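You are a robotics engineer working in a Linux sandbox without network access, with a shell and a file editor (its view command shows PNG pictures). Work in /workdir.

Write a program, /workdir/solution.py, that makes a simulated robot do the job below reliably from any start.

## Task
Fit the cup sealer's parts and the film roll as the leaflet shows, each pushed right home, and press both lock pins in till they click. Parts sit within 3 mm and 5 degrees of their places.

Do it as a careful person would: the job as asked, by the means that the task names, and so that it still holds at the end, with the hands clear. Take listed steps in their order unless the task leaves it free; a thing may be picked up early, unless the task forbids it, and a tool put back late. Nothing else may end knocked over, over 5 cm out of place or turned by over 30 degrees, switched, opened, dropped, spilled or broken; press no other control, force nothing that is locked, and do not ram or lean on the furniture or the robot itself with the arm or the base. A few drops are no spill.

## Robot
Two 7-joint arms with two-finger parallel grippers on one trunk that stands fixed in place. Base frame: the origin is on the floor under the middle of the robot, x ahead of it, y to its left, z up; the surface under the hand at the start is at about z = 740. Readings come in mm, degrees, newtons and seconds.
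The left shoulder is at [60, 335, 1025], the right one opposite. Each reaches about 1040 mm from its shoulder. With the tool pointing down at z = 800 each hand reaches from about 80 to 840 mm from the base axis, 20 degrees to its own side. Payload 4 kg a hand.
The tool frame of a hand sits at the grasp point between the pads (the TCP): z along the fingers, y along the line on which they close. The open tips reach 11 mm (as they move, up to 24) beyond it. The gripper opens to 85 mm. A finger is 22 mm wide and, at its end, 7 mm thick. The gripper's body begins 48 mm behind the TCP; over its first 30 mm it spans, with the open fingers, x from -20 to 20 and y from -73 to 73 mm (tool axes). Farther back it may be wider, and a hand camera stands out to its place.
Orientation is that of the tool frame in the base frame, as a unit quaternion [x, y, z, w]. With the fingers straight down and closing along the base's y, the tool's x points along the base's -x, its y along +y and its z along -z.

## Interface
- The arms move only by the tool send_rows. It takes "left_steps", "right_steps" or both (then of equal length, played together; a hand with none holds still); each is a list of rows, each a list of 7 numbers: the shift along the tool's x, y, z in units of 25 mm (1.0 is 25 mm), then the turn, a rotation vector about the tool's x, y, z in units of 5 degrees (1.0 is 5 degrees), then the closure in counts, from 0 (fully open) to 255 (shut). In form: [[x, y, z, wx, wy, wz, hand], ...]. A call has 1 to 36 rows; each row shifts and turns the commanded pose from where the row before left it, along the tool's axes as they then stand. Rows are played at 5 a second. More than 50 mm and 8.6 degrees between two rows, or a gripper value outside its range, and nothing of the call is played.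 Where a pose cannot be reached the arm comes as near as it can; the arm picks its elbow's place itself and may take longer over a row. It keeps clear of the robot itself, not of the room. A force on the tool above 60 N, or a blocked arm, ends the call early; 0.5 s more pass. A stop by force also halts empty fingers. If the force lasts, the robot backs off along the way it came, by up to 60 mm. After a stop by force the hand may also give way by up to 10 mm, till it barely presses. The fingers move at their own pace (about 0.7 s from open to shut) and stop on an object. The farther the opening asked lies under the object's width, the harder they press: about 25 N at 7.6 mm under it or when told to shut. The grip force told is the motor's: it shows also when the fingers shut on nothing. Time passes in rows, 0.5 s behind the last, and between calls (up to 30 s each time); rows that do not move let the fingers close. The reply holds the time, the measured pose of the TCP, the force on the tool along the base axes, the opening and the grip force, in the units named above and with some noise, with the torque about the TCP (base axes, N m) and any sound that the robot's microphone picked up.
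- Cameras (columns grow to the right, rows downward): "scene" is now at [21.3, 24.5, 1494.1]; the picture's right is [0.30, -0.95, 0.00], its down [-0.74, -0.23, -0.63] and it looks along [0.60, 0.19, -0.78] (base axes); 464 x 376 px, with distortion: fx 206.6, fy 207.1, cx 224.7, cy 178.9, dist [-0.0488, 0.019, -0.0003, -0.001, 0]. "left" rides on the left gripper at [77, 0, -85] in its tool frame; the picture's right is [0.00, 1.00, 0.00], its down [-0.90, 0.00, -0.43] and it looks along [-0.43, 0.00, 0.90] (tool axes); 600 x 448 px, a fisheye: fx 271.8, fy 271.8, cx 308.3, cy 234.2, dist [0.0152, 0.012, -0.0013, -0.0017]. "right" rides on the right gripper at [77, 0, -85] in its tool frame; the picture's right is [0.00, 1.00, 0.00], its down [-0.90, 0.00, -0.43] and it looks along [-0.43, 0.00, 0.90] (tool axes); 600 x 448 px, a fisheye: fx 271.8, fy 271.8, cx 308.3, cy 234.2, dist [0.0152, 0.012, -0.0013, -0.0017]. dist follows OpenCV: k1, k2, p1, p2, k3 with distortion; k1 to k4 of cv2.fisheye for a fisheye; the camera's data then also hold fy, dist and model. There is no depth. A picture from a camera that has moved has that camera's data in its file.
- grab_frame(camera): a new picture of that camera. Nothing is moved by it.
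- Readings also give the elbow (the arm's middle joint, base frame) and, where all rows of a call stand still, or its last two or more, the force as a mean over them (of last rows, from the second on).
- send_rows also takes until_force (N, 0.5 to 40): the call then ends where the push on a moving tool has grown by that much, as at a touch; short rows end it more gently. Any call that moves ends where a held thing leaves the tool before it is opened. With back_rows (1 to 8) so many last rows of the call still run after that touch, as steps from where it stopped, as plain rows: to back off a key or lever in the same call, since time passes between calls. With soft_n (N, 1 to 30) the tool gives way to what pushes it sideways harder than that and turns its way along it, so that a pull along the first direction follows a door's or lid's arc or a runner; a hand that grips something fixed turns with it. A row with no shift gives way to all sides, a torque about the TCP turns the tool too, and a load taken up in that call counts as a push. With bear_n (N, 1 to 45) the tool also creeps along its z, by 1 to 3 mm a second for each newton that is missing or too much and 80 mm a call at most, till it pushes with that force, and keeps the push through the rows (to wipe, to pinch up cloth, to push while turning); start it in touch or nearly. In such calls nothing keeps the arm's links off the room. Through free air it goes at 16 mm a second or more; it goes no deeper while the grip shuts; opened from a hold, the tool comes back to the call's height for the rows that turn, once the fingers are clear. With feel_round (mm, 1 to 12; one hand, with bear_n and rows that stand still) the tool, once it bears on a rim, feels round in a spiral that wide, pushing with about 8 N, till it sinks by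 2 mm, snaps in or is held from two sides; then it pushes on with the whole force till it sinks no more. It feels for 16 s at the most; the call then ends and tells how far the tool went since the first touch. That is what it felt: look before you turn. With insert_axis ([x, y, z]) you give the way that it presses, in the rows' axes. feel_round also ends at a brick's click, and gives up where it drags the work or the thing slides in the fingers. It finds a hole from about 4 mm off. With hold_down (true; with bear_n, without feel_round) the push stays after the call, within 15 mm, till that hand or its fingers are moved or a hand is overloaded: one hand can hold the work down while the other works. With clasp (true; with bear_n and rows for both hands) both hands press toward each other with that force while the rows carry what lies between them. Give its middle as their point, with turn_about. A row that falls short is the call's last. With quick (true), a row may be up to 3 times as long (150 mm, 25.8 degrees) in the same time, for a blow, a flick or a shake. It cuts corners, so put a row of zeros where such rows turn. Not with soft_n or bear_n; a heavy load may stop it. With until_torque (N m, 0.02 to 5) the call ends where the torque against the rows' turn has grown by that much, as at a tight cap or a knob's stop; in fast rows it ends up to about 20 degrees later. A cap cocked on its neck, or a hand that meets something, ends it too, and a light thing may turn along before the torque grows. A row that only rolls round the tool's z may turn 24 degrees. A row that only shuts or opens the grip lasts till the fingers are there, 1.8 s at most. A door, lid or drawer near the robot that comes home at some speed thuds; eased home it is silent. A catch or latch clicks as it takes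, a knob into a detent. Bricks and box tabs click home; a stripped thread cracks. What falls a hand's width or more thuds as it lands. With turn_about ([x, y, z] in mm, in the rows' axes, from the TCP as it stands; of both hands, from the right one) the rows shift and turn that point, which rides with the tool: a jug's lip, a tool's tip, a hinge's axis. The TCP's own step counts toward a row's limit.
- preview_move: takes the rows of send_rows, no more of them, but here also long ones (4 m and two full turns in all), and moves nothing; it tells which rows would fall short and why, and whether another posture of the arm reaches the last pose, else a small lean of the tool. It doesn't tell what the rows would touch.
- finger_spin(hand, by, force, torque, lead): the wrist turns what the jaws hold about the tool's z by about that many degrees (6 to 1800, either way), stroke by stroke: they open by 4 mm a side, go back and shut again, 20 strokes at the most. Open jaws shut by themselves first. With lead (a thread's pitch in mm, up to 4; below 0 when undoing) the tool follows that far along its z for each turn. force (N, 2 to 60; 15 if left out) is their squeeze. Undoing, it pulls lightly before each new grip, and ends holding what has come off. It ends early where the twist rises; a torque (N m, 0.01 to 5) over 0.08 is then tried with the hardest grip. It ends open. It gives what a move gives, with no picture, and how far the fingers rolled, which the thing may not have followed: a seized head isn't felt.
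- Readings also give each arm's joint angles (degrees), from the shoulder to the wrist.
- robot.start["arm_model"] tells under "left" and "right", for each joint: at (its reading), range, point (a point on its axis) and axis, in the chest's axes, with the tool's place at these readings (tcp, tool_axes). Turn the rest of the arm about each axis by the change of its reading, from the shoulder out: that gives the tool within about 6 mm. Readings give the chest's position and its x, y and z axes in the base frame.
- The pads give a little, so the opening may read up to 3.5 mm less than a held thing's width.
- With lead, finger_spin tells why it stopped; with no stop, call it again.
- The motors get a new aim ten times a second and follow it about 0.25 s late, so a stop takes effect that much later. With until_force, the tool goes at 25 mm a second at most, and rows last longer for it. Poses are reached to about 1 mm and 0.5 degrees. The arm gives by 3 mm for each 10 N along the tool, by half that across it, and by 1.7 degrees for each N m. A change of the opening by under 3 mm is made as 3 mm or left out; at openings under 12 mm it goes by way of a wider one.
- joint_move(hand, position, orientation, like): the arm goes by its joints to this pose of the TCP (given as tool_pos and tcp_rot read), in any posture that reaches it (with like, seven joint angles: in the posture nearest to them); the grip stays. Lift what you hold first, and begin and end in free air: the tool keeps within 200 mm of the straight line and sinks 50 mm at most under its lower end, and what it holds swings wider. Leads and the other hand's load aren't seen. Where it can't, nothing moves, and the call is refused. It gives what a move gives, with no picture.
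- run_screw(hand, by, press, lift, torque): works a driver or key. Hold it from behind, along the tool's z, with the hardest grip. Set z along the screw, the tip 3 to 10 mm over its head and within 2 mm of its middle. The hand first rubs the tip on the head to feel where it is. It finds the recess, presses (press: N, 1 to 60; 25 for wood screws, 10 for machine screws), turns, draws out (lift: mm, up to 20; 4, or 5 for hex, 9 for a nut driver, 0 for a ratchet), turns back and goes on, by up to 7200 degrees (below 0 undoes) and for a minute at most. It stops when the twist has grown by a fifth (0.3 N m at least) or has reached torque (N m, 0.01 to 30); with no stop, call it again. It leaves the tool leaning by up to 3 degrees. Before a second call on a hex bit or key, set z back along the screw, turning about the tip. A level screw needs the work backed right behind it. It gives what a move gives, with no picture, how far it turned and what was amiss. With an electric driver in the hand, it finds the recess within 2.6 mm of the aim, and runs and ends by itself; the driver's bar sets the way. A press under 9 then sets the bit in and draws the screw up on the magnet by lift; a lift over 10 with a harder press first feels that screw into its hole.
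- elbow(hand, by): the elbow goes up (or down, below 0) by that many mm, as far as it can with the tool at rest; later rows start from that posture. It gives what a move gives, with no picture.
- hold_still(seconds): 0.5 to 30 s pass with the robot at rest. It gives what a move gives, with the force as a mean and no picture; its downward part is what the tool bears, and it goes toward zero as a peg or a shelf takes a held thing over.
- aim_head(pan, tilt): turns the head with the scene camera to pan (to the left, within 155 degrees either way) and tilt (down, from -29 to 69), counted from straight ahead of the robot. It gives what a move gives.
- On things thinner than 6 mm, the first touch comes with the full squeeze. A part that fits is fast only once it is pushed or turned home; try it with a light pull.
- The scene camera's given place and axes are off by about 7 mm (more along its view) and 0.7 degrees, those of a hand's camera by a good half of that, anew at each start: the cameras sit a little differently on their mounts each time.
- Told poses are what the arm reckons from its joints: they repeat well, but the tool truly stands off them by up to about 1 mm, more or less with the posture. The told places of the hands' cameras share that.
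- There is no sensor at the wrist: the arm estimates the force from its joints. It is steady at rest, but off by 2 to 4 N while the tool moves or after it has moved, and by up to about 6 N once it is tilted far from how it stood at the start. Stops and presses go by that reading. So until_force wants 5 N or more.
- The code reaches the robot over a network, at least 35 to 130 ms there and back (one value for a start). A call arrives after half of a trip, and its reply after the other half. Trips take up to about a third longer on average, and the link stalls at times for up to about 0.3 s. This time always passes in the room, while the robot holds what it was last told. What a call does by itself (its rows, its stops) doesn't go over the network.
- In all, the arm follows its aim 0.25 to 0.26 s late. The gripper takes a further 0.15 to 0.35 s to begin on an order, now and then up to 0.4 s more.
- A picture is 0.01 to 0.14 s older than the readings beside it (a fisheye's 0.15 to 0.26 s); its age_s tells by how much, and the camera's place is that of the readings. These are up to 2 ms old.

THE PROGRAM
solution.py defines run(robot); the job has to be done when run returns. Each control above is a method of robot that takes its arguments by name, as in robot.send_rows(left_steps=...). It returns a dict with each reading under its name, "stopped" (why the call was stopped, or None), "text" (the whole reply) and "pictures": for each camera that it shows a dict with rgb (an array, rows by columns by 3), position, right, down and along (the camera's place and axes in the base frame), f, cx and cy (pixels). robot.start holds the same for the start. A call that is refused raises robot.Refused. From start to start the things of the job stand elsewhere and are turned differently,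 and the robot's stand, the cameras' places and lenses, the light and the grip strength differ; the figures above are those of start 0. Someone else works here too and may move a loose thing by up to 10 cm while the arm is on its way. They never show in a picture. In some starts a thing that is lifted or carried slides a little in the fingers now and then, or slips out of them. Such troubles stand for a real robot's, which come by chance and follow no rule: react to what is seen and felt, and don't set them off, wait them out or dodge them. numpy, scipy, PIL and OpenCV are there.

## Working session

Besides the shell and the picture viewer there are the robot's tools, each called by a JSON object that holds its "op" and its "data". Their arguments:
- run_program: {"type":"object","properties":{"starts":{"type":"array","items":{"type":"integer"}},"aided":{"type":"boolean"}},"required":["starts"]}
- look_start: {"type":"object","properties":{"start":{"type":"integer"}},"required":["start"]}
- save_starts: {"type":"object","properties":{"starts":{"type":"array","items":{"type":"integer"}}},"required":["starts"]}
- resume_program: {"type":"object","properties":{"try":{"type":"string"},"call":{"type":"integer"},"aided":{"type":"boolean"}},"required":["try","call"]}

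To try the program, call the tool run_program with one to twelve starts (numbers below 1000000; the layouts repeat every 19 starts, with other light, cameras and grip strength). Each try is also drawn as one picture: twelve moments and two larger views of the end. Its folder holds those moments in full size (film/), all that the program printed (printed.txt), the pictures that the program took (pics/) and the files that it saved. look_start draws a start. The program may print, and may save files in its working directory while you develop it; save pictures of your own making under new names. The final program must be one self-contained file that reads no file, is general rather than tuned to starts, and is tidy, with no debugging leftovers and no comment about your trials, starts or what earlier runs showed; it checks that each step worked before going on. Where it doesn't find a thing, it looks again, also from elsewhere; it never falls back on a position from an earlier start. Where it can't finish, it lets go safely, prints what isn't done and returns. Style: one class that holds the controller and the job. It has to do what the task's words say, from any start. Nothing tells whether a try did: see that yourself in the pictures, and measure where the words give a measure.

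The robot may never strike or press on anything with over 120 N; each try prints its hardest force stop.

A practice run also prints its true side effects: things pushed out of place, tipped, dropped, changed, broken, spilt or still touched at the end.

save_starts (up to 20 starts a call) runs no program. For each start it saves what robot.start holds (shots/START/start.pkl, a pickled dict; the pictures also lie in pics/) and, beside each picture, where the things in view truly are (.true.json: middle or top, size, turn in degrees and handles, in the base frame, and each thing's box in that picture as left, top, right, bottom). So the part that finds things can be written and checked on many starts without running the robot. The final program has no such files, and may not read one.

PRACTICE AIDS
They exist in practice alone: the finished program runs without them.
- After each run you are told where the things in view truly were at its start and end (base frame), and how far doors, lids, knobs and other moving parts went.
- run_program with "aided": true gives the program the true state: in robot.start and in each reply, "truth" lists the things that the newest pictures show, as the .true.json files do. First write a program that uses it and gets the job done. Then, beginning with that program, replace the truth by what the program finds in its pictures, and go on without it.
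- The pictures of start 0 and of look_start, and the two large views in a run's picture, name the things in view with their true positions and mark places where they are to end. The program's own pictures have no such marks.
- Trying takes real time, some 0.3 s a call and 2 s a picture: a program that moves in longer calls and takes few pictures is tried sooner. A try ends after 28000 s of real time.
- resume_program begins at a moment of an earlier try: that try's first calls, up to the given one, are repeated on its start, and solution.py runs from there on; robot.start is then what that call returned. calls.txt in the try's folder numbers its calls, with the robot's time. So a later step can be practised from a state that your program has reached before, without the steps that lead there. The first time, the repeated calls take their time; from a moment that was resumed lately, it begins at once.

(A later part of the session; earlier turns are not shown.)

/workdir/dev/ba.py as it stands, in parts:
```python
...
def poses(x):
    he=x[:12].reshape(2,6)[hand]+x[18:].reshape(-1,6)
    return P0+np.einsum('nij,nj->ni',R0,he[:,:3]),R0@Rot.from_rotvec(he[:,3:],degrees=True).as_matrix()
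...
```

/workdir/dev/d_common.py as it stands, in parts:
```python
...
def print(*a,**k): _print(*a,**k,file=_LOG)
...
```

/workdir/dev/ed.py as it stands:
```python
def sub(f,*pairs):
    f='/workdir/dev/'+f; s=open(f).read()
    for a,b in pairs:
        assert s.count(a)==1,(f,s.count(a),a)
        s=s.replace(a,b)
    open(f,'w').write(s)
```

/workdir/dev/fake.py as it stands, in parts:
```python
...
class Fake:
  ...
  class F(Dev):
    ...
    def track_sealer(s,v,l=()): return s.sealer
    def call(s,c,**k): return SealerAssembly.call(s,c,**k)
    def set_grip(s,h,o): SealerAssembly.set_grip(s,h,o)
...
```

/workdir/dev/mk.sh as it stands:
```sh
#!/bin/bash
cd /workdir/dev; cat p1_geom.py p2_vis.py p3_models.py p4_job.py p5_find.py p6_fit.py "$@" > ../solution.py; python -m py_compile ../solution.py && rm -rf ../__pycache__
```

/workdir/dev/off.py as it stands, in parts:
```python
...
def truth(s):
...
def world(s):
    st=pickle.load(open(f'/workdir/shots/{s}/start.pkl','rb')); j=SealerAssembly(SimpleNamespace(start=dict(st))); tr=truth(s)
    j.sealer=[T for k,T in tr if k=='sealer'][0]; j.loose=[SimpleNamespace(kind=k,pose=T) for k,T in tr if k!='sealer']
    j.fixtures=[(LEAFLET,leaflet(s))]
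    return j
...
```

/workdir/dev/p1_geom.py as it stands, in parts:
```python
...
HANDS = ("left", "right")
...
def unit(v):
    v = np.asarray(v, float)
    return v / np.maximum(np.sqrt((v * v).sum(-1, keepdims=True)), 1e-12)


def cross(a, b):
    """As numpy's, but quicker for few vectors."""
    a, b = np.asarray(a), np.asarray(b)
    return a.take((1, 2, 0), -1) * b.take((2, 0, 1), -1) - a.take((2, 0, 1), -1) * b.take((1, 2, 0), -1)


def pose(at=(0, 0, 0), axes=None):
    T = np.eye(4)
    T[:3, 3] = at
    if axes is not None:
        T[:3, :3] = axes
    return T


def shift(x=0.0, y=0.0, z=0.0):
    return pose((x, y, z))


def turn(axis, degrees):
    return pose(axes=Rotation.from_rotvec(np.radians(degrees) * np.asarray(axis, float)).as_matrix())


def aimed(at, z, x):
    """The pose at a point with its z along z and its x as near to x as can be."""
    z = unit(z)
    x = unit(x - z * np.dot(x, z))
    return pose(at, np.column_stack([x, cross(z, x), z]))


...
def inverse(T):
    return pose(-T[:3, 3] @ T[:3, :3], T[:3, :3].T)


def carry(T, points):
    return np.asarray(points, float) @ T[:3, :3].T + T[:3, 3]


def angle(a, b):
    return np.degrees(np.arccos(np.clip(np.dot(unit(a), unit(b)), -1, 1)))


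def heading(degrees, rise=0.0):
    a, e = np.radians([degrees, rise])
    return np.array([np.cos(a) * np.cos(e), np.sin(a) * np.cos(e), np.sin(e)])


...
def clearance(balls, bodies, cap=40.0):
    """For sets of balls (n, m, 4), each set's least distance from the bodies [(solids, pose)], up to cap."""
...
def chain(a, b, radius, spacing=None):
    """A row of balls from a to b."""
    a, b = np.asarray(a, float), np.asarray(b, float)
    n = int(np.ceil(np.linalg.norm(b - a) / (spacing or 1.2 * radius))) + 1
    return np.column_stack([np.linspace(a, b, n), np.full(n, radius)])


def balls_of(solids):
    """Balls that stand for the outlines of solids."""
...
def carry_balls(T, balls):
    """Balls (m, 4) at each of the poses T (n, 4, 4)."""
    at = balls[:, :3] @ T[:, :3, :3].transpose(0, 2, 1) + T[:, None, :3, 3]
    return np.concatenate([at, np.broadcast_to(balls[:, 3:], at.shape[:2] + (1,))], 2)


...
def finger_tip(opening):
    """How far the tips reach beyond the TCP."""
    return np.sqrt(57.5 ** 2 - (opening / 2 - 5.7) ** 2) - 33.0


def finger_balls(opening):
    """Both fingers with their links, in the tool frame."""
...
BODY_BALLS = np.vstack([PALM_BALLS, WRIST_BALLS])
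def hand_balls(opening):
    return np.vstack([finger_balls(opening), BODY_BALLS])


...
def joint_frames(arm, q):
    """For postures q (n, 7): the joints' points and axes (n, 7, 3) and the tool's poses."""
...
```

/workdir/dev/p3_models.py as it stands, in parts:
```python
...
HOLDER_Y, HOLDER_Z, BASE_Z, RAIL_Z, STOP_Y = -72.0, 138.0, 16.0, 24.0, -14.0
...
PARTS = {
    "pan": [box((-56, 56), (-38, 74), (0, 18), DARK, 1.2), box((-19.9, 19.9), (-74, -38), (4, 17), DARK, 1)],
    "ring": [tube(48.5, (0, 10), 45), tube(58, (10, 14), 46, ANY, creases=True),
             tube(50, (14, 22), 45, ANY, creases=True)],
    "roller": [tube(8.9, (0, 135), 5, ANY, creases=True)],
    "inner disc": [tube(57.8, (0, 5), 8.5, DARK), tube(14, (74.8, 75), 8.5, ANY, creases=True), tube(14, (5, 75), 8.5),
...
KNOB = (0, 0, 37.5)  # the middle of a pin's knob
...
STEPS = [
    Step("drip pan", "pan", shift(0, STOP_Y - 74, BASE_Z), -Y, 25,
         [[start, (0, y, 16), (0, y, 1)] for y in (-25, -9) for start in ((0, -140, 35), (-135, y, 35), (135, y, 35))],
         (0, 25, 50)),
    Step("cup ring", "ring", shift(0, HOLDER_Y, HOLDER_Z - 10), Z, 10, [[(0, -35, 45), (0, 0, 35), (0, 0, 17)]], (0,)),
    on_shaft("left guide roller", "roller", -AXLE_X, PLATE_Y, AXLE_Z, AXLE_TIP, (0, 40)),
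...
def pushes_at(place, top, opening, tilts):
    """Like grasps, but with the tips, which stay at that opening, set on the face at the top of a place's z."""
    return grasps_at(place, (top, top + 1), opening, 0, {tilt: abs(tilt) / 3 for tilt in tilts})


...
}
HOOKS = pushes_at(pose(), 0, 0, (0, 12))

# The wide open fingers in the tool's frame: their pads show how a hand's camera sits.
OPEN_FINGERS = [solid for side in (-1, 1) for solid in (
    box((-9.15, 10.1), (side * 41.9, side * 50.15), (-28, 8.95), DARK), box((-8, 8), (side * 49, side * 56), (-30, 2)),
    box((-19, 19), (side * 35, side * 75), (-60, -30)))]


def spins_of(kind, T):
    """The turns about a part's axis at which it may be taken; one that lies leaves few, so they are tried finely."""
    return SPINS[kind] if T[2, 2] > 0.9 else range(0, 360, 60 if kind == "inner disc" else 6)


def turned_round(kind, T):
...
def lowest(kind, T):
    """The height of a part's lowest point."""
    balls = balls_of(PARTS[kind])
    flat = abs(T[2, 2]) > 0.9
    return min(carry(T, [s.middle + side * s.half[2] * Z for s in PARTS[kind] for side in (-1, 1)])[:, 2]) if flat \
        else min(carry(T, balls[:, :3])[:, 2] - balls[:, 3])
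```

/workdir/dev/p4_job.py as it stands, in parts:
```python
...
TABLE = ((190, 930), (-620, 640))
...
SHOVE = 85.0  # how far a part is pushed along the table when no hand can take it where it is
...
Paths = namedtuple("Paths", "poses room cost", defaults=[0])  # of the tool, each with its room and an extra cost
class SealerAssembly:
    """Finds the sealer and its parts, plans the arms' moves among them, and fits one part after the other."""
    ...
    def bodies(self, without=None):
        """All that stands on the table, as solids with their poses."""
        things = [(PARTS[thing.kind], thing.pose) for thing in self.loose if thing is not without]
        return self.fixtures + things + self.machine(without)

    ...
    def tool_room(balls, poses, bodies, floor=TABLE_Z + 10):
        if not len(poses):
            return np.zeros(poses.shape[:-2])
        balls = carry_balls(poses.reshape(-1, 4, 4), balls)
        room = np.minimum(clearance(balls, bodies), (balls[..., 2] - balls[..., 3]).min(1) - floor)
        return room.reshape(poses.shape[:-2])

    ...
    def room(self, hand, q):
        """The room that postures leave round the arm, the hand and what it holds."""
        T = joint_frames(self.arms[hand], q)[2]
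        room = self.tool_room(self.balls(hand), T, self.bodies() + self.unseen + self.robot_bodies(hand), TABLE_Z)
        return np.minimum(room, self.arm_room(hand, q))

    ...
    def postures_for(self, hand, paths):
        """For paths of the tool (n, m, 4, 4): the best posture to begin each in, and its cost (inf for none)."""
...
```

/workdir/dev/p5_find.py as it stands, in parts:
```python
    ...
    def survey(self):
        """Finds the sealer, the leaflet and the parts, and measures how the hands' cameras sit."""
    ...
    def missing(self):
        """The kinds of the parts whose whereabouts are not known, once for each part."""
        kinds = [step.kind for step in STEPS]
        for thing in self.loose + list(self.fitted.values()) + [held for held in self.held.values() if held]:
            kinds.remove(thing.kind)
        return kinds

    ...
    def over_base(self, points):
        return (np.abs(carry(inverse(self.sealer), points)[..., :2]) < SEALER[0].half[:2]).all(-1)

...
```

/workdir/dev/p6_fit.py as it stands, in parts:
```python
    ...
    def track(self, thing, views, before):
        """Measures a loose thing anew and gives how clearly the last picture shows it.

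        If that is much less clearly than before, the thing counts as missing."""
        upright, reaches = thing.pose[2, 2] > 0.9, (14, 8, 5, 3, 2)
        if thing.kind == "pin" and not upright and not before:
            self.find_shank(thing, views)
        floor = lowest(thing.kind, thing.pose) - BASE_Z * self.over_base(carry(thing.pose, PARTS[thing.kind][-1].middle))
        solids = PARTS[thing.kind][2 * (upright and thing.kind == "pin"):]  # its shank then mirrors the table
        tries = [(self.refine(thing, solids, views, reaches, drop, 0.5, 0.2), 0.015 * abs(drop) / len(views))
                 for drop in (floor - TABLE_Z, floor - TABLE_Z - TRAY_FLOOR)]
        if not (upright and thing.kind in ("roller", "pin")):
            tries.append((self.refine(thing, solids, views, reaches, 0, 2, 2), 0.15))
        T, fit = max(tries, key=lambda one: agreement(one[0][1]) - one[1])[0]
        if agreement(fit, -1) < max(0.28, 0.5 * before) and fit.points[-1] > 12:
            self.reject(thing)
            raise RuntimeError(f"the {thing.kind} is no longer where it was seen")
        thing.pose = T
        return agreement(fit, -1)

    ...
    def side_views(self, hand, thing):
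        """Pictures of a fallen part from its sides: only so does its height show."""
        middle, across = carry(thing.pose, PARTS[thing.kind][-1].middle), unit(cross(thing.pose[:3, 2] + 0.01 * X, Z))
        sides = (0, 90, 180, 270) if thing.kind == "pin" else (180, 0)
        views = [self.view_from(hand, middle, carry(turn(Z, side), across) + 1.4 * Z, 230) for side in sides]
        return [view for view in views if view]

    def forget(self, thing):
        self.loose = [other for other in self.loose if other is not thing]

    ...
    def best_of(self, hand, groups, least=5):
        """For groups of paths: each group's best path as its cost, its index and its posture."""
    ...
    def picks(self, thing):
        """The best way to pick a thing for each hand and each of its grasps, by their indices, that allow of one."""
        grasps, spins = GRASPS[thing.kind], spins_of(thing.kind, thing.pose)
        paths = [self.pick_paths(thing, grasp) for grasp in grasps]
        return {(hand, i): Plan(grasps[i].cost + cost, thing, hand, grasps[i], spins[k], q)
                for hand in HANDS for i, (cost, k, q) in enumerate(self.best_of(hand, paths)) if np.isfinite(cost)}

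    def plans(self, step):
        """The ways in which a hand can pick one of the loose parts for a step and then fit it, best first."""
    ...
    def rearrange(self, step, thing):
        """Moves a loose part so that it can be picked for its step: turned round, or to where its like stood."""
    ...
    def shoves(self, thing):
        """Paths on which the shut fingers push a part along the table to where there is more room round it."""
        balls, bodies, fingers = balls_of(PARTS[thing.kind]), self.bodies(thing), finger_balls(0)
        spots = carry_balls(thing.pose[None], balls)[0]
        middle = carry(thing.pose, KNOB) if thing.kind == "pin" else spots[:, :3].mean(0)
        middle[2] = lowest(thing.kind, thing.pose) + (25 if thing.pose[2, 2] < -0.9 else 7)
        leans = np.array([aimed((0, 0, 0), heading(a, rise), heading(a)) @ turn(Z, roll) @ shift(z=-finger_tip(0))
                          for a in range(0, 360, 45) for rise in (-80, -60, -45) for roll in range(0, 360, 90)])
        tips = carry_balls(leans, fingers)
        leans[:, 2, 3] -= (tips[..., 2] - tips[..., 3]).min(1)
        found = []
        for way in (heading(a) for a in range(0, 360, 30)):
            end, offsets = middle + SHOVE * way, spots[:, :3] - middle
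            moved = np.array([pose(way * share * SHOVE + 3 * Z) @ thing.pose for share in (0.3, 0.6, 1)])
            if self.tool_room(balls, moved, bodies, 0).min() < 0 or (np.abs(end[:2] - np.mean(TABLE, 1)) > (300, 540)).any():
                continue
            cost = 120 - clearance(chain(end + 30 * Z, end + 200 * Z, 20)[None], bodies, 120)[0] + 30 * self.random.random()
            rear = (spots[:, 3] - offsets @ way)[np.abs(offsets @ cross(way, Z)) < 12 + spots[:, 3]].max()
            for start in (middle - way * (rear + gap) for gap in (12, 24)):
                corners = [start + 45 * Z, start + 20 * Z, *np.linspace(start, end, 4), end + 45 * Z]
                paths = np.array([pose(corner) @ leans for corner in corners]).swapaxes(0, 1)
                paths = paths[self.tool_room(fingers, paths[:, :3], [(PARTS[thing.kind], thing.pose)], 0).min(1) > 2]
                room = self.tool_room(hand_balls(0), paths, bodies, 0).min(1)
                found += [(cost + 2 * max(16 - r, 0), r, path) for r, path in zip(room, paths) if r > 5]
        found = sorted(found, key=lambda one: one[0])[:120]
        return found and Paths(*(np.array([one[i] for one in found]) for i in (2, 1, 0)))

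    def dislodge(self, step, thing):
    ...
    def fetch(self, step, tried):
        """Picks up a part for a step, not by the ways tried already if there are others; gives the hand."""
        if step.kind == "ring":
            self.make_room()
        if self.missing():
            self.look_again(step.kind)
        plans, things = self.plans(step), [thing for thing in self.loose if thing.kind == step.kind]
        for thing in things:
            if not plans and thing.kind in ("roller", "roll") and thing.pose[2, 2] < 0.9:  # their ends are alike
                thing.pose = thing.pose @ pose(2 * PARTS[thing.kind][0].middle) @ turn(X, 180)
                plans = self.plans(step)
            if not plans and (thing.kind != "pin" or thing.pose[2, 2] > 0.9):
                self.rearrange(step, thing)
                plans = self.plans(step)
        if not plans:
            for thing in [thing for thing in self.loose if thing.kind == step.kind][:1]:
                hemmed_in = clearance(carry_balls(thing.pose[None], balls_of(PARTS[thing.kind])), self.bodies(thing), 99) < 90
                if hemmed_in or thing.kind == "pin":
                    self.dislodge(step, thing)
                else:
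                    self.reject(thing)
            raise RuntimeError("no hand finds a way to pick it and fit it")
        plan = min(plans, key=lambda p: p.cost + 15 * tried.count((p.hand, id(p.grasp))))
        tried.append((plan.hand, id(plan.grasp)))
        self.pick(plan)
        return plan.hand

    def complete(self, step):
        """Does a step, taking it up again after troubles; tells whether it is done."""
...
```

```bash
cd /workdir/dev; export OMP_NUM_THREADS=1 OPENBLAS_NUM_THREADS=1; cat > /tmp/s.py <<'E'
import sys; sys.path.insert(0,'/workdir/dev')
exec(open('/workdir/dev/off.py').read().split("if __name__")[0])
def setup(s,k):
    j=world(s)
    for h,sd in zip(HANDS,(1,-1)):
        q,c=j.postures_for(h,np.array([aimed((330,sd*560,1215),-Z,heading(a)) for a in range(0,360,45)])[:,None]); j.parked[h]=j.now[h+'_joint angles']=q[c.argmin()]
        T=joint_frames(j.arms[h],q[c.argmin()])[2][0]; j.now[h+'_tool_pos']=T[:3,3]; j.now[h+'_tcp_rot']=Rotation.from_matrix(T[:3,:3]).as_quat()
    j.first_places=[(t.kind,t.pose) for t in j.loose]
    for step in STEPS[:k]:
        th=[t for t in j.loose if t.kind==step.kind][0]; j.loose=[t for t in j.loose if t is not th]; j.fitted[step.name]=SimpleNamespace(kind=step.kind,pose=step.home)
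    return j
def lie(kind,at,yaw):
    return pose(at)@turn(Z,yaw)@turn(Y,90)@shift(z=-37.5 if kind=='pin' else -67.5)
def test(s,k,T,name):
    j=setup(s,k); step=STEPS[k]; j.loose=[t for t in j.loose if t.kind!=step.kind]
    if callable(T): T=T(j.sealer)
    th=SimpleNamespace(kind=step.kind,pose=T); j.loose.append(th); t=time.time()
    o=j.plans(step)
    if not o and step.kind=='roller':
        th.pose=th.pose@pose(2*PARTS['roller'][0].middle)@turn(X,180); o=j.plans(step)
    print(name,s,'in sealer frame',carry(inverse(j.sealer)@th.pose,PARTS[step.kind][-1].middle).round(),'plans',len(o),o and f'{o[0].cost:.0f} {o[0].hand} tilt {angle(o[0].grasp.pose[:3,2],-Z):.0f}',f'{time.time()-t:.1f}s')
    if not o:
        t=time.time(); p=j.shoves(th)
        if not p: print('   no shoves'); return
        b=[j.best_of(h,[p])[0] for h in HANDS]; print('   shoves',len(p.room),[(round(float(c)),i) if np.isfinite(c) else None for c,i,q in b],f'{time.time()-t:.1f}s')
        c,i,q=min(b,key=lambda x:x[0])
        if np.isfinite(c):
            path=p.poses[i]; print('   path',carry(inverse(j.sealer),path[:,:3,3]).round().tolist(),'axis',path[0,:3,2].round(2),'room',p.room[i].round(1))
            th.pose=pose(unit((path[-2]-path[2])[:3,3])*SHOVE)@th.pose; o=j.plans(step); print('   then plans',len(o),o and round(o[0].cost))
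if __name__=='__main__':
  test(2,9,lie('pin',(586,-44,748),30),'211 beside')
  test(2,9,lie('pin',(586,-44,748),120),'211 beside')
  test(11,9,lie('pin',(497,287,748),5),'220')
  test(2,9,pose((423,398,746+45))@turn(X,180),'upside down')
  test(0,2,lambda S:S@lie('roller',(0,152,8.9),0),'roller behind')
  test(0,2,lambda S:S@lie('roller',(-125,20,8.9),90),'roller beside')
  test(5,8,lambda S:S@lie('pin',(-90,-60,24),60),'pin on base')
E
python /tmp/s.py
```

```text
211 beside 2 in sealer frame [130.  10.   8.] plans 0 [] 4.8s
   shoves 42 [(150, np.int64(9)), (140, np.int64(5))] 7.2s
   path [[150.0, 38.0, 75.0], [150.0, 38.0, 50.0], [150.0, 38.0, 30.0], [150.0, -2.0, 30.0], [150.0, -41.0, 30.0], [150.0, -81.0, 30.0], [150.0, -81.0, 75.0]] axis [ 0.   0.7 -0.7] room 16.5
   then plans 0 []
211 beside 2 in sealer frame [127.   1.   8.] plans 0 [] 2.8s
   shoves 52 [(150, np.int64(13)), (140, np.int64(9))] 5.9s
   path [[150.0, 40.0, 75.0], [150.0, 40.0, 50.0], [150.0, 40.0, 30.0], [150.0, -0.0, 30.0], [150.0, -41.0, 30.0], [150.0, -81.0, 30.0], [150.0, -81.0, 75.0]] axis [ 0.   0.7 -0.7] room 16.5
   then plans 12 143
220 11 in sealer frame [ 32. 186.   8.] plans 2 180 left tilt 90 2.0s
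upside down 2 in sealer frame [-309. -159.    7.] plans 0 [] 1.2s
   shoves 120 [(14, np.int64(60)), (32, np.int64(100))] 4.2s
   path [[-293.0, -159.0, 101.0], [-293.0, -159.0, 76.0], [-293.0, -159.0, 56.0], [-328.0, -159.0, 56.0], [-363.0, -159.0, 56.0], [-398.0, -159.0, 56.0], [-398.0, -159.0, 101.0]] axis [-0.  -0.2 -1. ] room 40.0
   then plans 0 []
roller behind 0 in sealer frame [ -0. 152.   9.] plans 0 [] 3.8s
   no shoves
roller beside 0 in sealer frame [-125.   20.    9.] plans 0 [] 4.8s
   shoves 4 [None, None] 6.1s
pin on base 5 in sealer frame [-87. -54.  24.] plans 0 [] 3.7s
   shoves 10 [(236, np.int64(4)), None] 5.8s
   path [[-90.0, -92.0, 91.0], [-90.0, -92.0, 66.0], [-90.0, -92.0, 46.0], [-109.0, -56.0, 46.0], [-128.0, -20.0, 46.0], [-147.0, 16.0, 46.0], [-147.0, 16.0, 91.0]] axis [-0.  -0.7 -0.7] room 6.5
   then plans 0 []
```

```bash
cd /workdir/runs; ls; cat 021_start209/printed.txt; ls 021_start209/film; tail -3 021_start209/calls.txt | cut -c1-200
```

```text
002_start1
003_start1
004_start1
005_start1
006_start5
007_start5
008_start2
008_start5
009_start0
009_start1
009_start10
009_start11
009_start2
009_start3
009_start4
009_start5
009_start6
009_start7
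009_start8
009_start9
010_start1
010_start11
010_start2
010_start3
010_start5
010_start6
010_start8
010_start9
011_start1
011_start12
011_start3
011_start5
011_start7
011_start9
012_start19
012_start20
012_start21
012_start23
012_start25
012_start27
012_start29
012_start30
012_start32
012_start33
012_start35
012_start36
013_start19
013_start20
013_start21
013_start27
013_start30
013_start33
014_start19
015_start32
016_start38
016_start39
016_start41
016_start43
016_start45
016_start46
016_start47
016_start49
016_start50
016_start53
016_start55
016_start56
017_start58
017_start59
017_start61
017_start62
017_start63
017_start66
017_start67
017_start70
017_start71
017_start72
017_start73
017_start74
018_start100
018_start102
018_start103
018_start59
018_start62
018_start67
018_start71
018_start72
018_start77
019_start100
019_start102
019_start103
019_start105
019_start120
019_start121
019_start123
019_start59
020_start100
020_start102
020_start103
020_start124
020_start125
020_start126
020_start127
020_start59
021_start209
021_start210
021_start211
021_start212
021_start213
021_start214
021_start215
021_start216
021_start217
021_start218
021_start219
021_start220
drip pan: the pan is not to be made out between the fingers
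drip pan: the pan does not go in as it should
drip pan: the pan does not go in as it should
left guide roller: the roller slipped out of the left hand
right guide roller: the roller is no longer where it was seen
right guide roller: no hand finds a way to pick it and fit it
right guide roller: no hand finds a way to pick it and fit it
right guide roller: no hand finds a way to pick it and fit it
right guide roller: no hand finds a way to pick it and fit it
right guide roller: the roller is no longer where it was seen
right guide roller: no hand finds a way to pick it and fit it
right guide roller: no hand finds a way to pick it and fit it
right guide roller: no hand finds a way to pick it and fit it
right guide roller: the fingers did not close on the roller as they should
right guide roller: the left hand met something on its way
right guide roller: the left hand met something on its way
Not done: right guide roller, inner reel disc, film roll, outer reel disc, take-up spool, left lock pin, right lock pin
00_0s.png
01_74s.png
02_154s.png
03_240s.png
04_377s.png
05_577s.png
06_952s.png
07_1214s.png
08_1526s.png
09_1907s.png
10_2369s.png
11_2801s.png
1090 2794.6 s joint_move
1091 2797.6 s joint_move
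1092 2801.4 s joint_move
```

View /workdir/runs/021_start209/film.png

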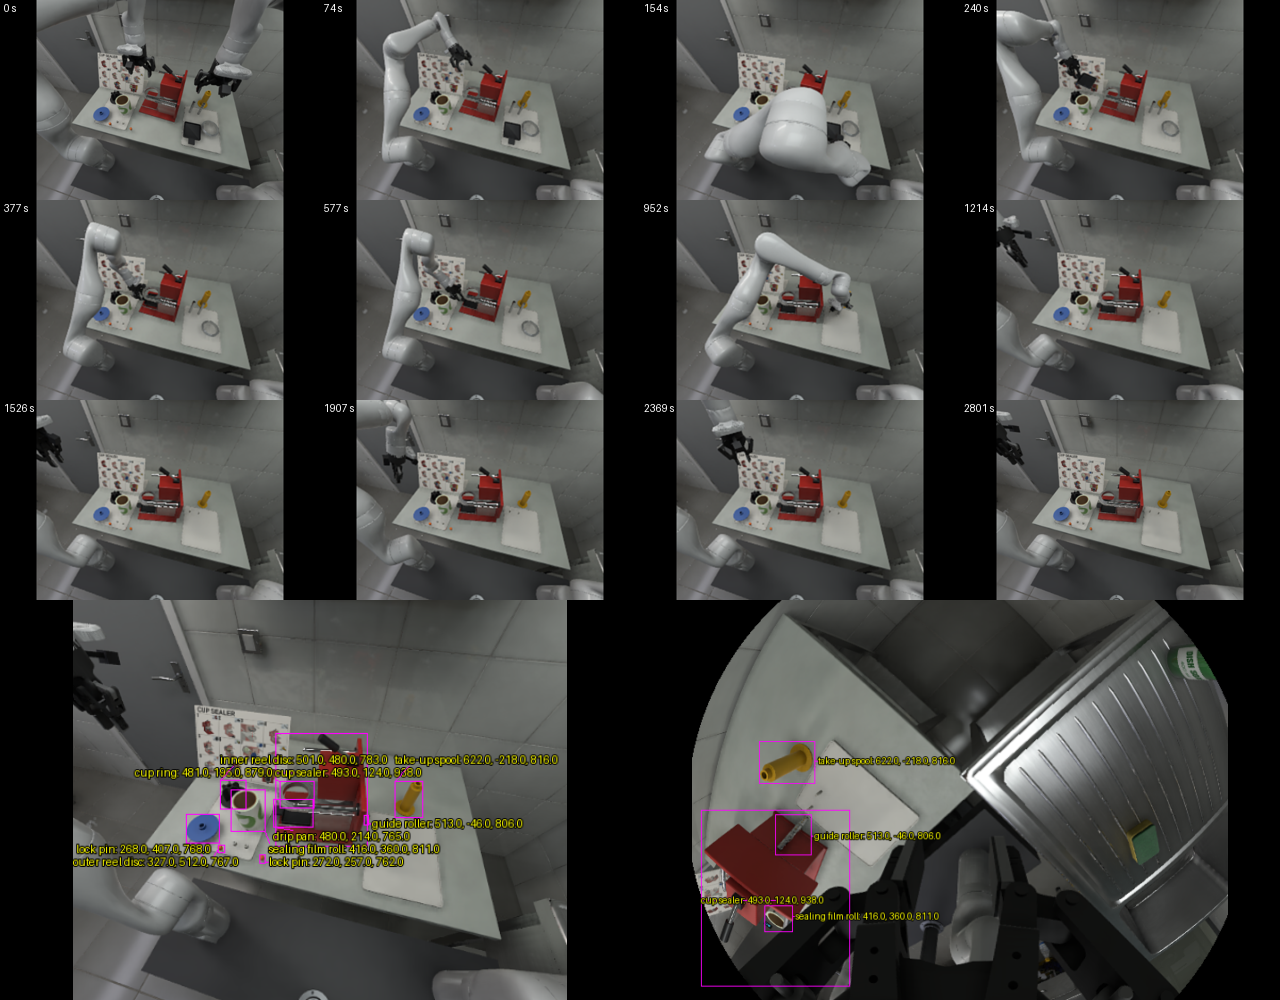

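```bash
cd /workdir/dev; cat d_side.py; cd ../runs; python - <<'E'
import glob,re
tot=0;no=[]
for f in sorted(glob.glob('01[6-9]_*/log.txt')+glob.glob('020_*/log.txt')):
    L=open(f).read().split('SAVED')
    for b in L:
        m=re.search(r'DONE (\w+ lock pin)',b)
        if m:
            tot+=1
            if not re.search('snap|click',b): no.append((f,m.group(1)))
print(tot,no)
E
grep -h "slipped out" -B3 01[2-9]_*/log.txt 020*/log.txt | grep -E "slipped" | sed 's/.*: the //' | sort | uniq -c; grep -l "slipped out" 01[2-9]_*/log.txt 020*/log.txt 021*/printed.txt
```

```text
import re
_m=re.search(r'start(\d+)',os.getcwd()); START=int(_m.group(1)) if _m else -1
print('[start]',START)
class Dev(Dev):
    dropped=(); rng=np.random.default_rng(abs(START))
    def place(s,h,step):
        held=s.held[h]
        if START==59 and not getattr(held,'shown',0) and step.name not in s.dropped:
            s.dropped+=(step.name,); r=s.rng
            x=np.array([r.uniform(-3,3),r.uniform(0,5),r.choice((-1,1))*r.uniform(0,7),0])*((0,0,.6,0) if held.kind=='pan' else (.5,.5,1,0) if held.kind=='ring' else 1)
            H=held.grasp.hold; held.pose=H@inverse(shift(x[0],0,x[1])@turn(Y,x[2]))@inverse(H)@held.pose; s.log('  FAKE SLIDE',x[:3].round(1))
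        held.shown=1
        return super().place(h,step)
    def nudge(s,h,offset,step=10.,**k):
        held=s.held[h]; name=next((a.name for a in STEPS if a.name not in s.fitted),'')
        if 100<=START<=110 and held and step==8 and name not in s.dropped:
            s.dropped+=(name,); hard=START%2==0 and name in (('left guide roller','film roll') if START%4==0 else ('right guide roller','take-up spool'))
            super().nudge(h,(45 if hard else 24 if held.kind=='roller' else 30)*Z,8)
            if hard: s.glide(h,s.tool(h)@turn(Y,{'roller':12}.get(held.kind,38)*np.sign(s.tool(h)[2,0])),12)
            s.held[h]=None; s.lost_at[held.kind]=s.tool(h)[:2,3]; s.set_grip(h,held.grasp.opening); s.call('hold_still',seconds=1); s.log('  DROPPED',name,hard)
            super().nudge(h,10*Z,8)
            raise RuntimeError('dropped on purpose')
        return super().nudge(h,offset,step,**k)
55 []
      1 inner disc slipped out of the left hand
      2 outer disc slipped out of the left hand
      1 outer disc slipped out of the right hand
      2 pan slipped out of the left hand
      2 pan slipped out of the right hand
      1 pin slipped out of the right hand
      3 ring slipped out of the right hand
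      1 roll slipped out of the left hand
      2 roller slipped out of the left hand
      6 roller slipped out of the right hand
      1 spool slipped out of the left hand
012_start20/log.txt
012_start21/log.txt
012_start25/log.txt
016_start39/log.txt
016_start45/log.txt
017_start70/log.txt
018_start103/log.txt
019_start100/log.txt
019_start102/log.txt
019_start105/log.txt
019_start121/log.txt
020_start100/log.txt
020_start102/log.txt
020_start126/log.txt
021_start209/printed.txt
021_start211/printed.txt
021_start212/printed.txt
021_start220/printed.txt
```

```bash
cd /workdir/dev; export OMP_NUM_THREADS=1 OPENBLAS_NUM_THREADS=1; cat > /tmp/e.py <<'E'
from ed import sub
sub('p6_fit.py',
('''        floor = lowest(thing.kind, thing.pose) - BASE_Z * self.over_base(carry(thing.pose, PARTS[thing.kind][-1].middle))
''','''        floor = lowest(thing.kind, thing.pose) - BASE_Z * self.over_base(middle_of(thing))
'''),
('''        middle, across = carry(thing.pose, PARTS[thing.kind][-1].middle), unit(cross(thing.pose[:3, 2] + 0.01 * X, Z))
''','''        middle, across = middle_of(thing), unit(cross(thing.pose[:3, 2] + 0.01 * X, Z))
'''),
('''        spots = carry_balls(thing.pose[None], balls)[0]
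        middle = carry(thing.pose, KNOB) if thing.kind == "pin" else spots[:, :3].mean(0)
        middle[2] = lowest(thing.kind, thing.pose) + (25 if thing.pose[2, 2] < -0.9 else 7)
        leans = np.array([aimed((0, 0, 0), heading(a, rise), heading(a)) @ turn(Z, roll) @ shift(z=-finger_tip(0))
                          for a in range(0, 360, 45) for rise in (-80, -60, -45) for roll in range(0, 360, 90)])
        tips = carry_balls(leans, fingers)
        leans[:, 2, 3] -= (tips[..., 2] - tips[..., 3]).min(1)
        found = []
        for way in (heading(a) for a in range(0, 360, 30)):
            end, offsets = middle + SHOVE * way, spots[:, :3] - middle
            moved = np.array([pose(way * share * SHOVE + 3 * Z) @ thing.pose for share in (0.3, 0.6, 1)])
            if self.tool_room(balls, moved, bodies, 0).min() < 0 or (np.abs(end[:2] - np.mean(TABLE, 1)) > (300, 540)).any():
                continue
            cost = 120 - clearance(chain(end + 30 * Z, end + 200 * Z, 20)[None], bodies, 120)[0] + 30 * self.random.random()
            rear = (spots[:, 3] - offsets @ way)[np.abs(offsets @ cross(way, Z)) < 12 + spots[:, 3]].max()
            for start in (middle - way * (rear + gap) for gap in (12, 24)):
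                corners = [start + 45 * Z, start + 20 * Z, *np.linspace(start, end, 4), end + 45 * Z]
                paths = np.array([pose(corner) @ leans for corner in corners]).swapaxes(0, 1)
                paths = paths[self.tool_room(fingers, paths[:, :3], [(PARTS[thing.kind], thing.pose)], 0).min(1) > 2]
                room = self.tool_room(hand_balls(0), paths, bodies, 0).min(1)
                found += [(cost + 2 * max(16 - r, 0), r, path) for r, path in zip(room, paths) if r > 5]
        found = sorted(found, key=lambda one: one[0])[:120]
        return found and Paths(*(np.array([one[i] for one in found]) for i in (2, 1, 0)))
''','''        spots, middle, found = carry_balls(thing.pose[None], balls)[0], middle_of(thing), []
        middle[2] = lowest(thing.kind, thing.pose) + (25 if thing.pose[2, 2] < -0.9 else 6)
        offsets, along = spots[:, :3] - middle, np.degrees(np.arctan2(thing.pose[1, 2], thing.pose[0, 2]))
        for way in (heading(along + a) for a in range(0, 360, 30)):
            moved = np.array([pose(way * share * SHOVE + 3 * Z) @ thing.pose for share in (0.3, 0.6, 1)])
            goal, aside = middle + SHOVE * way, cross(way, Z)
            on_table = (np.abs(goal[:2] - np.mean(TABLE, 1)) < np.ptp(TABLE, axis=1) / 2 - 80).all()
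            if not on_table or self.tool_room(balls, moved, bodies, 0).min() < -3:
                continue
            cost = 30 * self.random.random() - clearance(chain(goal + 30 * Z, goal + 200 * Z, 20)[None], bodies, 120)[0]
            rear = (spots[:, 3] - offsets @ way)[np.abs(offsets @ aside) < 12 + spots[:, 3]].max()
            for gap, side in ((12, 0), (24, 0), (16, -5), (16, 5)):
                start, end = middle - way * (rear + gap) + side * aside, goal - way * rear + side * aside
                corners = [start + 45 * Z, start + 20 * Z, *np.linspace(start, end, 4), end + 45 * Z]
                paths = np.array([pose(corner) @ TIPTOES for corner in corners]).swapaxes(0, 1)
                paths = paths[self.tool_room(BODY_BALLS, paths, bodies).min(1) > 8]
                paths = paths[self.tool_room(fingers, paths[:, :3], [(PARTS[thing.kind], thing.pose)], 0).min(1) > 2]
                room = self.tool_room(fingers, paths, bodies, 0).min(1) + 2
                found += [(path, r, cost + 4 * abs(side) + max(16 - r, 0)) for r, path in zip(room, paths) if r > 5]
        best = sorted(found, key=lambda one: one[2] + 25 * self.random.random())[:200]
        return Paths(*map(np.array, zip(*best))) if best else None
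'''),
('''            for thing in [thing for thing in self.loose if thing.kind == step.kind][:1]:
                hemmed_in = clearance(carry_balls(thing.pose[None], balls_of(PARTS[thing.kind])), self.bodies(thing), 99) < 90
                if hemmed_in or thing.kind == "pin":
''','''            for thing in [thing for thing in self.loose if thing.kind == step.kind][:1]:
                balls = carry_balls(thing.pose[None], balls_of(PARTS[thing.kind]))
                if thing.kind == "pin" or clearance(balls, self.bodies(thing), 99)[0] < 90:
'''))
sub('p3_models.py',
('''HOOKS = pushes_at(pose(), 0, 0, (0, 12))
''','''HOOKS = pushes_at(pose(), 0, 0, (0, 12))


def tiptoe(T):
    """The tool in the attitude T, with its shut fingers standing on the origin."""
    T = T @ shift(z=-finger_tip(0))
    balls = carry_balls(T[None], finger_balls(0))[0]
    return shift(z=-(balls[:, 2] - balls[:, 3]).min()) @ T


TIPTOES = np.array([tiptoe(aimed((0, 0, 0), heading(a, rise), heading(a)) @ turn(Z, roll))
                    for a in range(0, 360, 45) for rise in (-80, -55, -35) for roll in range(0, 360, 90)])
'''),
('''def spins_of(kind, T):''','''def middle_of(thing):
    return carry(thing.pose, KNOB if thing.kind == "pin" else balls_of(PARTS[thing.kind])[:, :3].mean(0))


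def spins_of(kind, T):'''))
E
PYTHONPATH=.:$PYTHONPATH python /tmp/e.py; ./mk.sh; cat > /tmp/s2.py <<'E'
exec(open('/tmp/s.py').read().split("if __name__=='__main__':\n  test")[0])
test(2,9,lie('pin',(586,-44,748),30),'211 beside')
test(2,9,pose((423,398,746+45))@turn(X,180),'upside down')
test(0,2,lambda S:S@lie('roller',(0,152,8.9),0),'roller behind')
test(0,2,lambda S:S@lie('roller',(-125,20,8.9),90),'roller beside')
test(3,2,lambda S:S@lie('roller',(0,152,8.9),0),'roller behind')
test(3,2,lambda S:S@lie('roller',(-121,20,8.9),90),'roller beside')
test(3,2,lambda S:S@lie('roller',(150,-20,8.9),70),'roller beside')
test(5,8,lambda S:S@lie('pin',(-90,-60,24),60),'pin on base')
E
python /tmp/s2.py
```

```text
211 beside 2 in sealer frame [130.  10.   8.] plans 0 [] 2.5s
   shoves 107 [(44, np.int64(30)), (19, np.int64(12))] 4.2s
   path [[145.0, 27.0, 70.0], [145.0, 27.0, 45.0], [145.0, 27.0, 25.0], [162.0, -2.0, 25.0], [179.0, -31.0, 25.0], [196.0, -60.0, 25.0], [196.0, -60.0, 70.0]] axis [ 0.   0.8 -0.6] room 14.7
   then plans 16 130
upside down 2 in sealer frame [-309. -159.    7.] plans 0 [] 1.2s
   shoves 200 [(-107, np.int64(193)), (-95, np.int64(8))] 10.6s
   path [[-341.0, -143.0, 101.0], [-341.0, -143.0, 76.0], [-341.0, -143.0, 56.0], [-310.0, -161.0, 56.0], [-278.0, -179.0, 56.0], [-247.0, -197.0, 56.0], [-247.0, -197.0, 101.0]] axis [-0.  -0.2 -1. ] room 42.0
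   then plans 0 []
roller behind 0 in sealer frame [ -0. 152.   9.] plans 0 [] 3.6s
   shoves 39 [(92, np.int64(13)), (83, np.int64(32))] 2.7s
   path [[85.0, 171.0, 73.0], [85.0, 171.0, 48.0], [85.0, 171.0, 28.0], [52.0, 171.0, 28.0], [18.0, 171.0, 28.0], [-16.0, 171.0, 28.0], [-16.0, 171.0, 73.0]] axis [ 0.   0.6 -0.8] room 13.6
   then plans 0 []
roller beside 0 in sealer frame [-125.   20.    9.] plans 0 [] 4.4s
   shoves 47 [None, None] 2.3s
roller behind 3 in sealer frame [  0. 152.   9.] plans 0 [] 4.1s
   shoves 54 [None, None] 2.8s
roller beside 3 in sealer frame [-121.   20.    9.] plans 0 [] 3.6s
   no shoves
roller beside 3 in sealer frame [150. -20.   9.] plans 0 [] 3.8s
   shoves 120 [(-22, np.int64(19)), (-34, np.int64(2))] 4.4s
   path [[144.0, 4.0, 76.0], [144.0, 4.0, 51.0], [144.0, 4.0, 31.0], [165.0, -21.0, 31.0], [185.0, -46.0, 31.0], [206.0, -71.0, 31.0], [206.0, -71.0, 76.0]] axis [ 0.   0.6 -0.8] room 14.2
   then plans 0 []
pin on base 5 in sealer frame [-87. -54.  24.] plans 0 [] 3.5s
   shoves 52 [(72, np.int64(3)), (98, np.int64(10))] 3.5s
   path [[-110.0, -37.0, 86.0], [-110.0, -37.0, 61.0], [-110.0, -37.0, 41.0], [-110.0, -69.0, 41.0], [-110.0, -102.0, 41.0], [-110.0, -134.0, 41.0], [-110.0, -134.0, 86.0]] axis [-0.  -0.8 -0.6] room 7.7
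   then plans 0 []
```

```bash
nproc; cat /sys/fs/cgroup/cpu.max; uptime; cd /workdir/dev; export OMP_NUM_THREADS=1 OPENBLAS_NUM_THREADS=1; cat > /tmp/s3.py <<'E'
exec(open('/tmp/s.py').read().split("if __name__=='__main__':\n  test")[0])
from multiprocessing import Pool
def one(a):
    s,kind,seed=a; r=np.random.default_rng(seed*100+s); k=(2+seed%2) if kind=='roller' else 8+seed%2
    j=setup(s,k); step=STEPS[k]; src=[t for t in j.loose if t.kind==kind][0].pose[:3,3]; j.loose=[t for t in j.loose if t.kind!=kind]
    dst=carry(j.sealer@step.home,(0,0,300 if kind=='roller' else 0))
    while 1:
        at=src+(dst-src)*r.random()+r.normal(0,70,3); at[2]=749
        T=lie(kind,at,r.uniform(0,360)); th=SimpleNamespace(kind=kind,pose=T)
        if 250<at[0]<850 and j.tool_room(balls_of(PARTS[kind]),T[None],j.bodies(),0)[0]>0: break
    j.loose.append(th); t=time.time(); hist=[]
    gap=clearance(carry_balls(T[None],balls_of(PARTS[kind])),j.bodies(th),300)[0]
    for it in range(3):
        o=j.plans(step)
        if not o and kind=='roller':
            th.pose=th.pose@pose(2*PARTS['roller'][0].middle)@turn(X,180); o=j.plans(step)
        if o: hist.append(f'PLAN{o[0].cost:.0f}'); break
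        np_=len(j.picks(th)); hist.append(f'picks{np_}')
        if kind=='roller' and np_:
            class Done(Exception): pass
            def pk(p): raise Done
            j.pick=pk
            try: j.rearrange(step,th)
            except Done: hist.append('REARR'); break
        p=j.shoves(th)
        if not p: hist.append('noshove'); break
        c,i,q=min([j.best_of(h,[p])[0] for h in HANDS],key=lambda x:x[0])
        if not np.isfinite(c): hist.append('noreach'); break
        th.pose=pose(unit((p.poses[i][-2]-p.poses[i][2])[:3,3])*SHOVE)@th.pose; hist.append('shove')
    return f'{kind} L{s} {at[:2].round()} sealerframe {carry(inverse(j.sealer),at)[:2].round()} axis {T[:2,2].round(1)} gap {gap:.0f} {hist} {time.time()-t:.0f}s'
with Pool(4) as p:
    for x in p.imap(one,[(s,kind,s%2) for kind in ('roller','pin') for s in range(19)]): print(x,flush=True)
E
timeout 400 python /tmp/s3.py
```

```text
2
 18:14:54 up 19:58,  0 users,  load average: 0.67, 0.45, 0.46
roller L0 [699. 311.] sealerframe [-162. -211.] axis [ 0.9 -0.4] gap 8 ['picks0', 'noreach'] 7s
roller L1 [ 408. -229.] sealerframe [231. -53.] axis [ 0.8 -0.6] gap 77 ['PLAN158'] 3s
roller L2 [525. -73.] sealerframe [162. -57.] axis [-0.8 -0.6] gap 6 ['PLAN182'] 3s
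roller L3 [ 412. -122.] sealerframe [ 186. -124.] axis [ 0.6 -0.8] gap 26 ['PLAN165'] 3s
roller L4 [361. 243.] sealerframe [-181. -175.] axis [-0.8 -0.6] gap 7 ['picks0', 'shove', 'picks2', 'REARR'] 41s
roller L5 [ 477. -137.] sealerframe [191.  -8.] axis [-0.2  1. ] gap 11 ['PLAN152'] 7s
roller L6 [ 705. -134.] sealerframe [242.  18.] axis [-0.5 -0.9] gap 69 ['picks1', 'REARR'] 26s
roller L7 [ 559. -210.] sealerframe [254.  92.] axis [-0.2 -1. ] gap 75 ['PLAN167'] 3s
roller L8 [ 352. -217.] sealerframe [ 215. -118.] axis [ 0.7 -0.7] gap 55 ['PLAN208'] 3s
roller L9 [ 639. -131.] sealerframe [ 130. -211.] axis [-0.8 -0.6] gap 55 ['picks2', 'REARR'] 32s
roller L10 [275.  67.] sealerframe [ -13. -215.] axis [-1.  -0.1] gap 2 ['PLAN185'] 3s
roller L11 [ 506. -159.] sealerframe [  27. -260.] axis [ 0.1 -1. ] gap 29 ['picks2', 'REARR'] 32s
roller L12 [ 429. -184.] sealerframe [253. -39.] axis [ 0.6 -0.8] gap 59 ['picks4', 'REARR'] 28s
roller L13 [ 539. -224.] sealerframe [276.  53.] axis [-1.   0.3] gap 53 ['PLAN199'] 4s
roller L14 [274.  15.] sealerframe [  77. -213.] axis [-0.6 -0.8] gap 9 ['PLAN184'] 3s
roller L15 [ 278. -197.] sealerframe [ 186. -255.] axis [1. 0.] gap 87 ['PLAN149'] 4s
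roller L16 [ 649. -189.] sealerframe [247.  96.] axis [-0.3 -0.9] gap 69 ['picks0', 'shove', 'PLAN178'] 27s
roller L17 [ 699. -271.] sealerframe [  2. 274.] axis [ 0.5 -0.9] gap 67 ['PLAN149'] 2s
roller L18 [ 686. -199.] sealerframe [252. 118.] axis [-0.6 -0.8] gap 89 ['picks2', 'REARR'] 21s
pin L0 [498. 284.] sealerframe [  37. -170.] axis [ 0.4 -0.9] gap 11 ['PLAN167'] 6s
pin L1 [276. -54.] sealerframe [  66. -197.] axis [-0.3  1. ] gap 42 ['PLAN124'] 7s
pin L2 [363. 314.] sealerframe [-225. -219.] axis [-0.8 -0.6] gap 130 ['PLAN132'] 6s
pin L3 [311. 135.] sealerframe [ -73. -220.] axis [ 0.6 -0.8] gap 69 ['PLAN123'] 7s
pin L4 [472. 305.] sealerframe [-243.  -64.] axis [-0.8 -0.6] gap 122 ['PLAN142'] 6s
pin L5 [297. 218.] sealerframe [-170. -175.] axis [-0.2  1. ] gap 35 ['PLAN124'] 8s
pin L6 [582. 415.] sealerframe [-309.  -95.] axis [ 0.6 -0.8] gap 156 ['PLAN138'] 6s
pin L7 [ 466. -161.] sealerframe [211.  -4.] axis [ 0.9 -0.5] gap 82 ['PLAN128'] 7s
pin L8 [270. 293.] sealerframe [-294. -209.] axis [-1.   0.1] gap 180 ['PLAN125'] 6s
pin L9 [358. 119.] sealerframe [-189.  -15.] axis [ 1. -0.] gap 69 ['picks0', 'shove', 'PLAN115'] 29s
pin L10 [346. 385.] sealerframe [-333. -150.] axis [ 1.  -0.3] gap 213 ['PLAN130'] 5s
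pin L11 [281. 257.] sealerframe [-191.  160.] axis [ 0.1 -1. ] gap 73 ['PLAN148'] 7s
pin L12 [420. 360.] sealerframe [-291.  -48.] axis [-0.6  0.8] gap 149 ['PLAN137'] 5s
pin L13 [347.  49.] sealerframe [  13. -154.] axis [-0.2  1. ] gap 2 ['picks0', 'noshove'] 17s
pin L14 [354. 335.] sealerframe [-240. -122.] axis [-0.9 -0.4] gap 119 ['PLAN152'] 7s
pin L15 [303. -61.] sealerframe [  53. -222.] axis [1. 0.] gap 59 ['PLAN111'] 8s
pin L16 [492. 279.] sealerframe [-215.  -78.] axis [-0.7 -0.7] gap 94 ['PLAN144'] 7s
pin L17 [439. 139.] sealerframe [ 203. -169.] axis [-0.9 -0.4] gap 66 ['PLAN113'] 7s
pin L18 [387. 301.] sealerframe [-253. -171.] axis [ 1.  -0.2] gap 136 ['PLAN122'] 5s
cat: /sys/fs/cgroup/cpu.max: No such file or directory
```

```bash
cd /workdir/dev; export OMP_NUM_THREADS=1 OPENBLAS_NUM_THREADS=1; cat > /tmp/f2.py <<'E'
import sys; sys.path.insert(0,'/workdir/dev')
src=open('/workdir/dev/fake.py').read().split("  for n in map")[0]; exec(src)
def lie(kind,at,yaw): return pose(at)@turn(Z,yaw)@turn(Y,90)@shift(z=-37.5 if kind=='pin' else -67.5)
for n,k,T in ((2,9,lie('pin',(586,-44,748),30)),(2,9,pose((423,398,746+45))@turn(X,180)),(16,2,lie('roller',(649,-189,749),251))):
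    tr=truth(n); d=F(Fake(n)); d.survey(); step=STEPS[k]; d.clicked=True
    for st in STEPS[:k]:
        th=[t for t in d.loose if t.kind==st.kind][0]; d.forget(th); d.fitted[st.name]=SimpleNamespace(kind=st.kind,pose=st.home)
    th=[t for t in d.loose if t.kind==step.kind]; [d.forget(t) for t in th[1:]]; th[0].pose=T
    def fp(v,*a):
        if len(d.missing())>len(th)-1: d.loose.append(SimpleNamespace(kind=step.kind,pose=lie(step.kind,(*d.lost_at[step.kind],748),40))); print('refound',d.lost_at)
    d.find_parts=fp; d.missing=lambda: [] if any(t.kind==step.kind for t in d.loose) else [step.kind]*len(th)
    oc=d.call
    def call(c,**kw):
        r=oc(c,**kw); d.clicked=True; return r
    d.call=call; c=d.now['clock']; print(n,d.complete(step),d.now['clock']-c)
E
(python /tmp/f2.py > /tmp/f2.out 2>&1 &) ; python - <<'E'
import re
s=open('/workdir/dev/fake.py').read()
if 'd.clicked' not in s and 's.clicked=True' not in s:
    s=s.replace("def call(s,c,**k): return SealerAssembly.call(s,c,**k)","def call(s,c,**k): s.clicked=True; return SealerAssembly.call(s,c,**k)")
    open('/workdir/dev/fake.py','w').write(s)
E
timeout 300 python fake.py 9 1 2>&1 | grep -v SAVED | cut -c1-150; cat /tmp/f2.out | cut -c1-170
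```

```text
layout 9
 surveyed 4 8 86.80799013839724
[38 87s] PLAN drip pan right cost 137 tilt 50 w 3 cam up n=24 11.8s
[73 150s] PLAN cup ring right cost 70 tilt 0 w 6.4 cam dn n=12 9.7s
[101 192s] PLAN left guide roller right cost 65 tilt 20 w 17.7 cam dn n=20 9.6s
[134 251s]   route right 2 [40.   2.7] 0.9s
[140 259s] PLAN right guide roller right cost 56 tilt 30 w 17.7 cam dn n=3 5.2s
[179 325s] PLAN inner reel disc left cost 50 tilt 45 w 4 cam up n=6 2.0s
[195 352s]   route left 5 [40.  38.8] 14.0s
[224 411s] PLAN film roll right cost 115 tilt 35 w 13.2 cam dn n=6 6.3s
[270 493s] PLAN outer reel disc left cost 64 tilt 30 w 26 cam up n=8 2.5s
[307 556s] PLAN take-up spool left cost 36 tilt 45 w 44 cam up n=8 4.9s
[343 618s] PLAN left lock pin left cost 59 tilt 15 w 16 cam dn n=24 4.8s
[372 662s] PLAN right lock pin left cost 52 tilt 30 w 16 cam dn n=9 2.1s
All parts are fitted.
clock 712.4795431467445 calls 403 pics 87
layout 1
 surveyed 4 8 88.71468221376476
[42 89s] PLAN drip pan left cost 82 tilt 18 w 40 cam up n=2 0.7s
[70 136s] PLAN cup ring left cost 60 tilt 12 w 6.4 cam up n=10 2.5s
[97 176s] PLAN left guide roller right cost 70 tilt 20 w 17.7 cam dn n=14 3.8s
[139 248s] PLAN right guide roller left cost 77 tilt 30 w 17.7 cam dn n=6 4.0s
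[185 336s] PLAN inner reel disc left cost 54 tilt 45 w 4 cam dn n=4 1.0s
[229 416s] PLAN film roll left cost 159 tilt 35 w 13.2 cam dn n=8 7.9s
[267 485s] PLAN outer reel disc left cost 55 tilt 30 w 26 cam dn n=12 3.8s
[304 546s] PLAN take-up spool left cost 43 tilt 60 w 44 cam dn n=14 2.7s
[348 629s] PLAN left lock pin right cost 69 tilt 15 w 16 cam dn n=22 5.8s
[385 697s] PLAN right lock pin right cost 115 tilt 90 w 16 cam dn n=16 4.7s
All parts are fitted.
clock 792.2092102912347 calls 435 pics 91
 surveyed 4 8 90.7342909062716
right lock pin: no hand finds a way to pick it and fit it
refound {'pin': array([644.4, -57.9])}
right lock pin: no hand finds a way to pick it and fit it
refound {'pin': array([ 679.5, -130.5])}
[92 204s] PLAN right lock pin right cost 118 tilt 90 w 16 cam up n=8 1.9s
2 True 180.16342950010443
 surveyed 4 8 90.7342909062716
right lock pin: no hand finds a way to pick it and fit it
refound {'pin': array([356.6, 373.5])}
[66 146s] PLAN right lock pin left cost 123 tilt 90 w 16 cam up n=12 3.8s
2 True 138.48565513262827
 surveyed 4 8 81.74835416517243
[37 82s]   REARRANGE
left guide roller: no hand finds a way to pick it and fit it
refound {'roller': array([ 618.3, -229.6])}
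[57 127s]   REARRANGE
[57 127s] PLAN left guide roller right cost 66 tilt 40 w 17.7 cam dn n=7 3.9s
[76 156s]   PUT BACK
[87 179s] PLAN left guide roller right cost 70 tilt 40 w 17.7 cam dn n=7 3.0s
[119 233s]   route right 2 [40.   2.7] 0.6s
16 True 160.00858942285174
```

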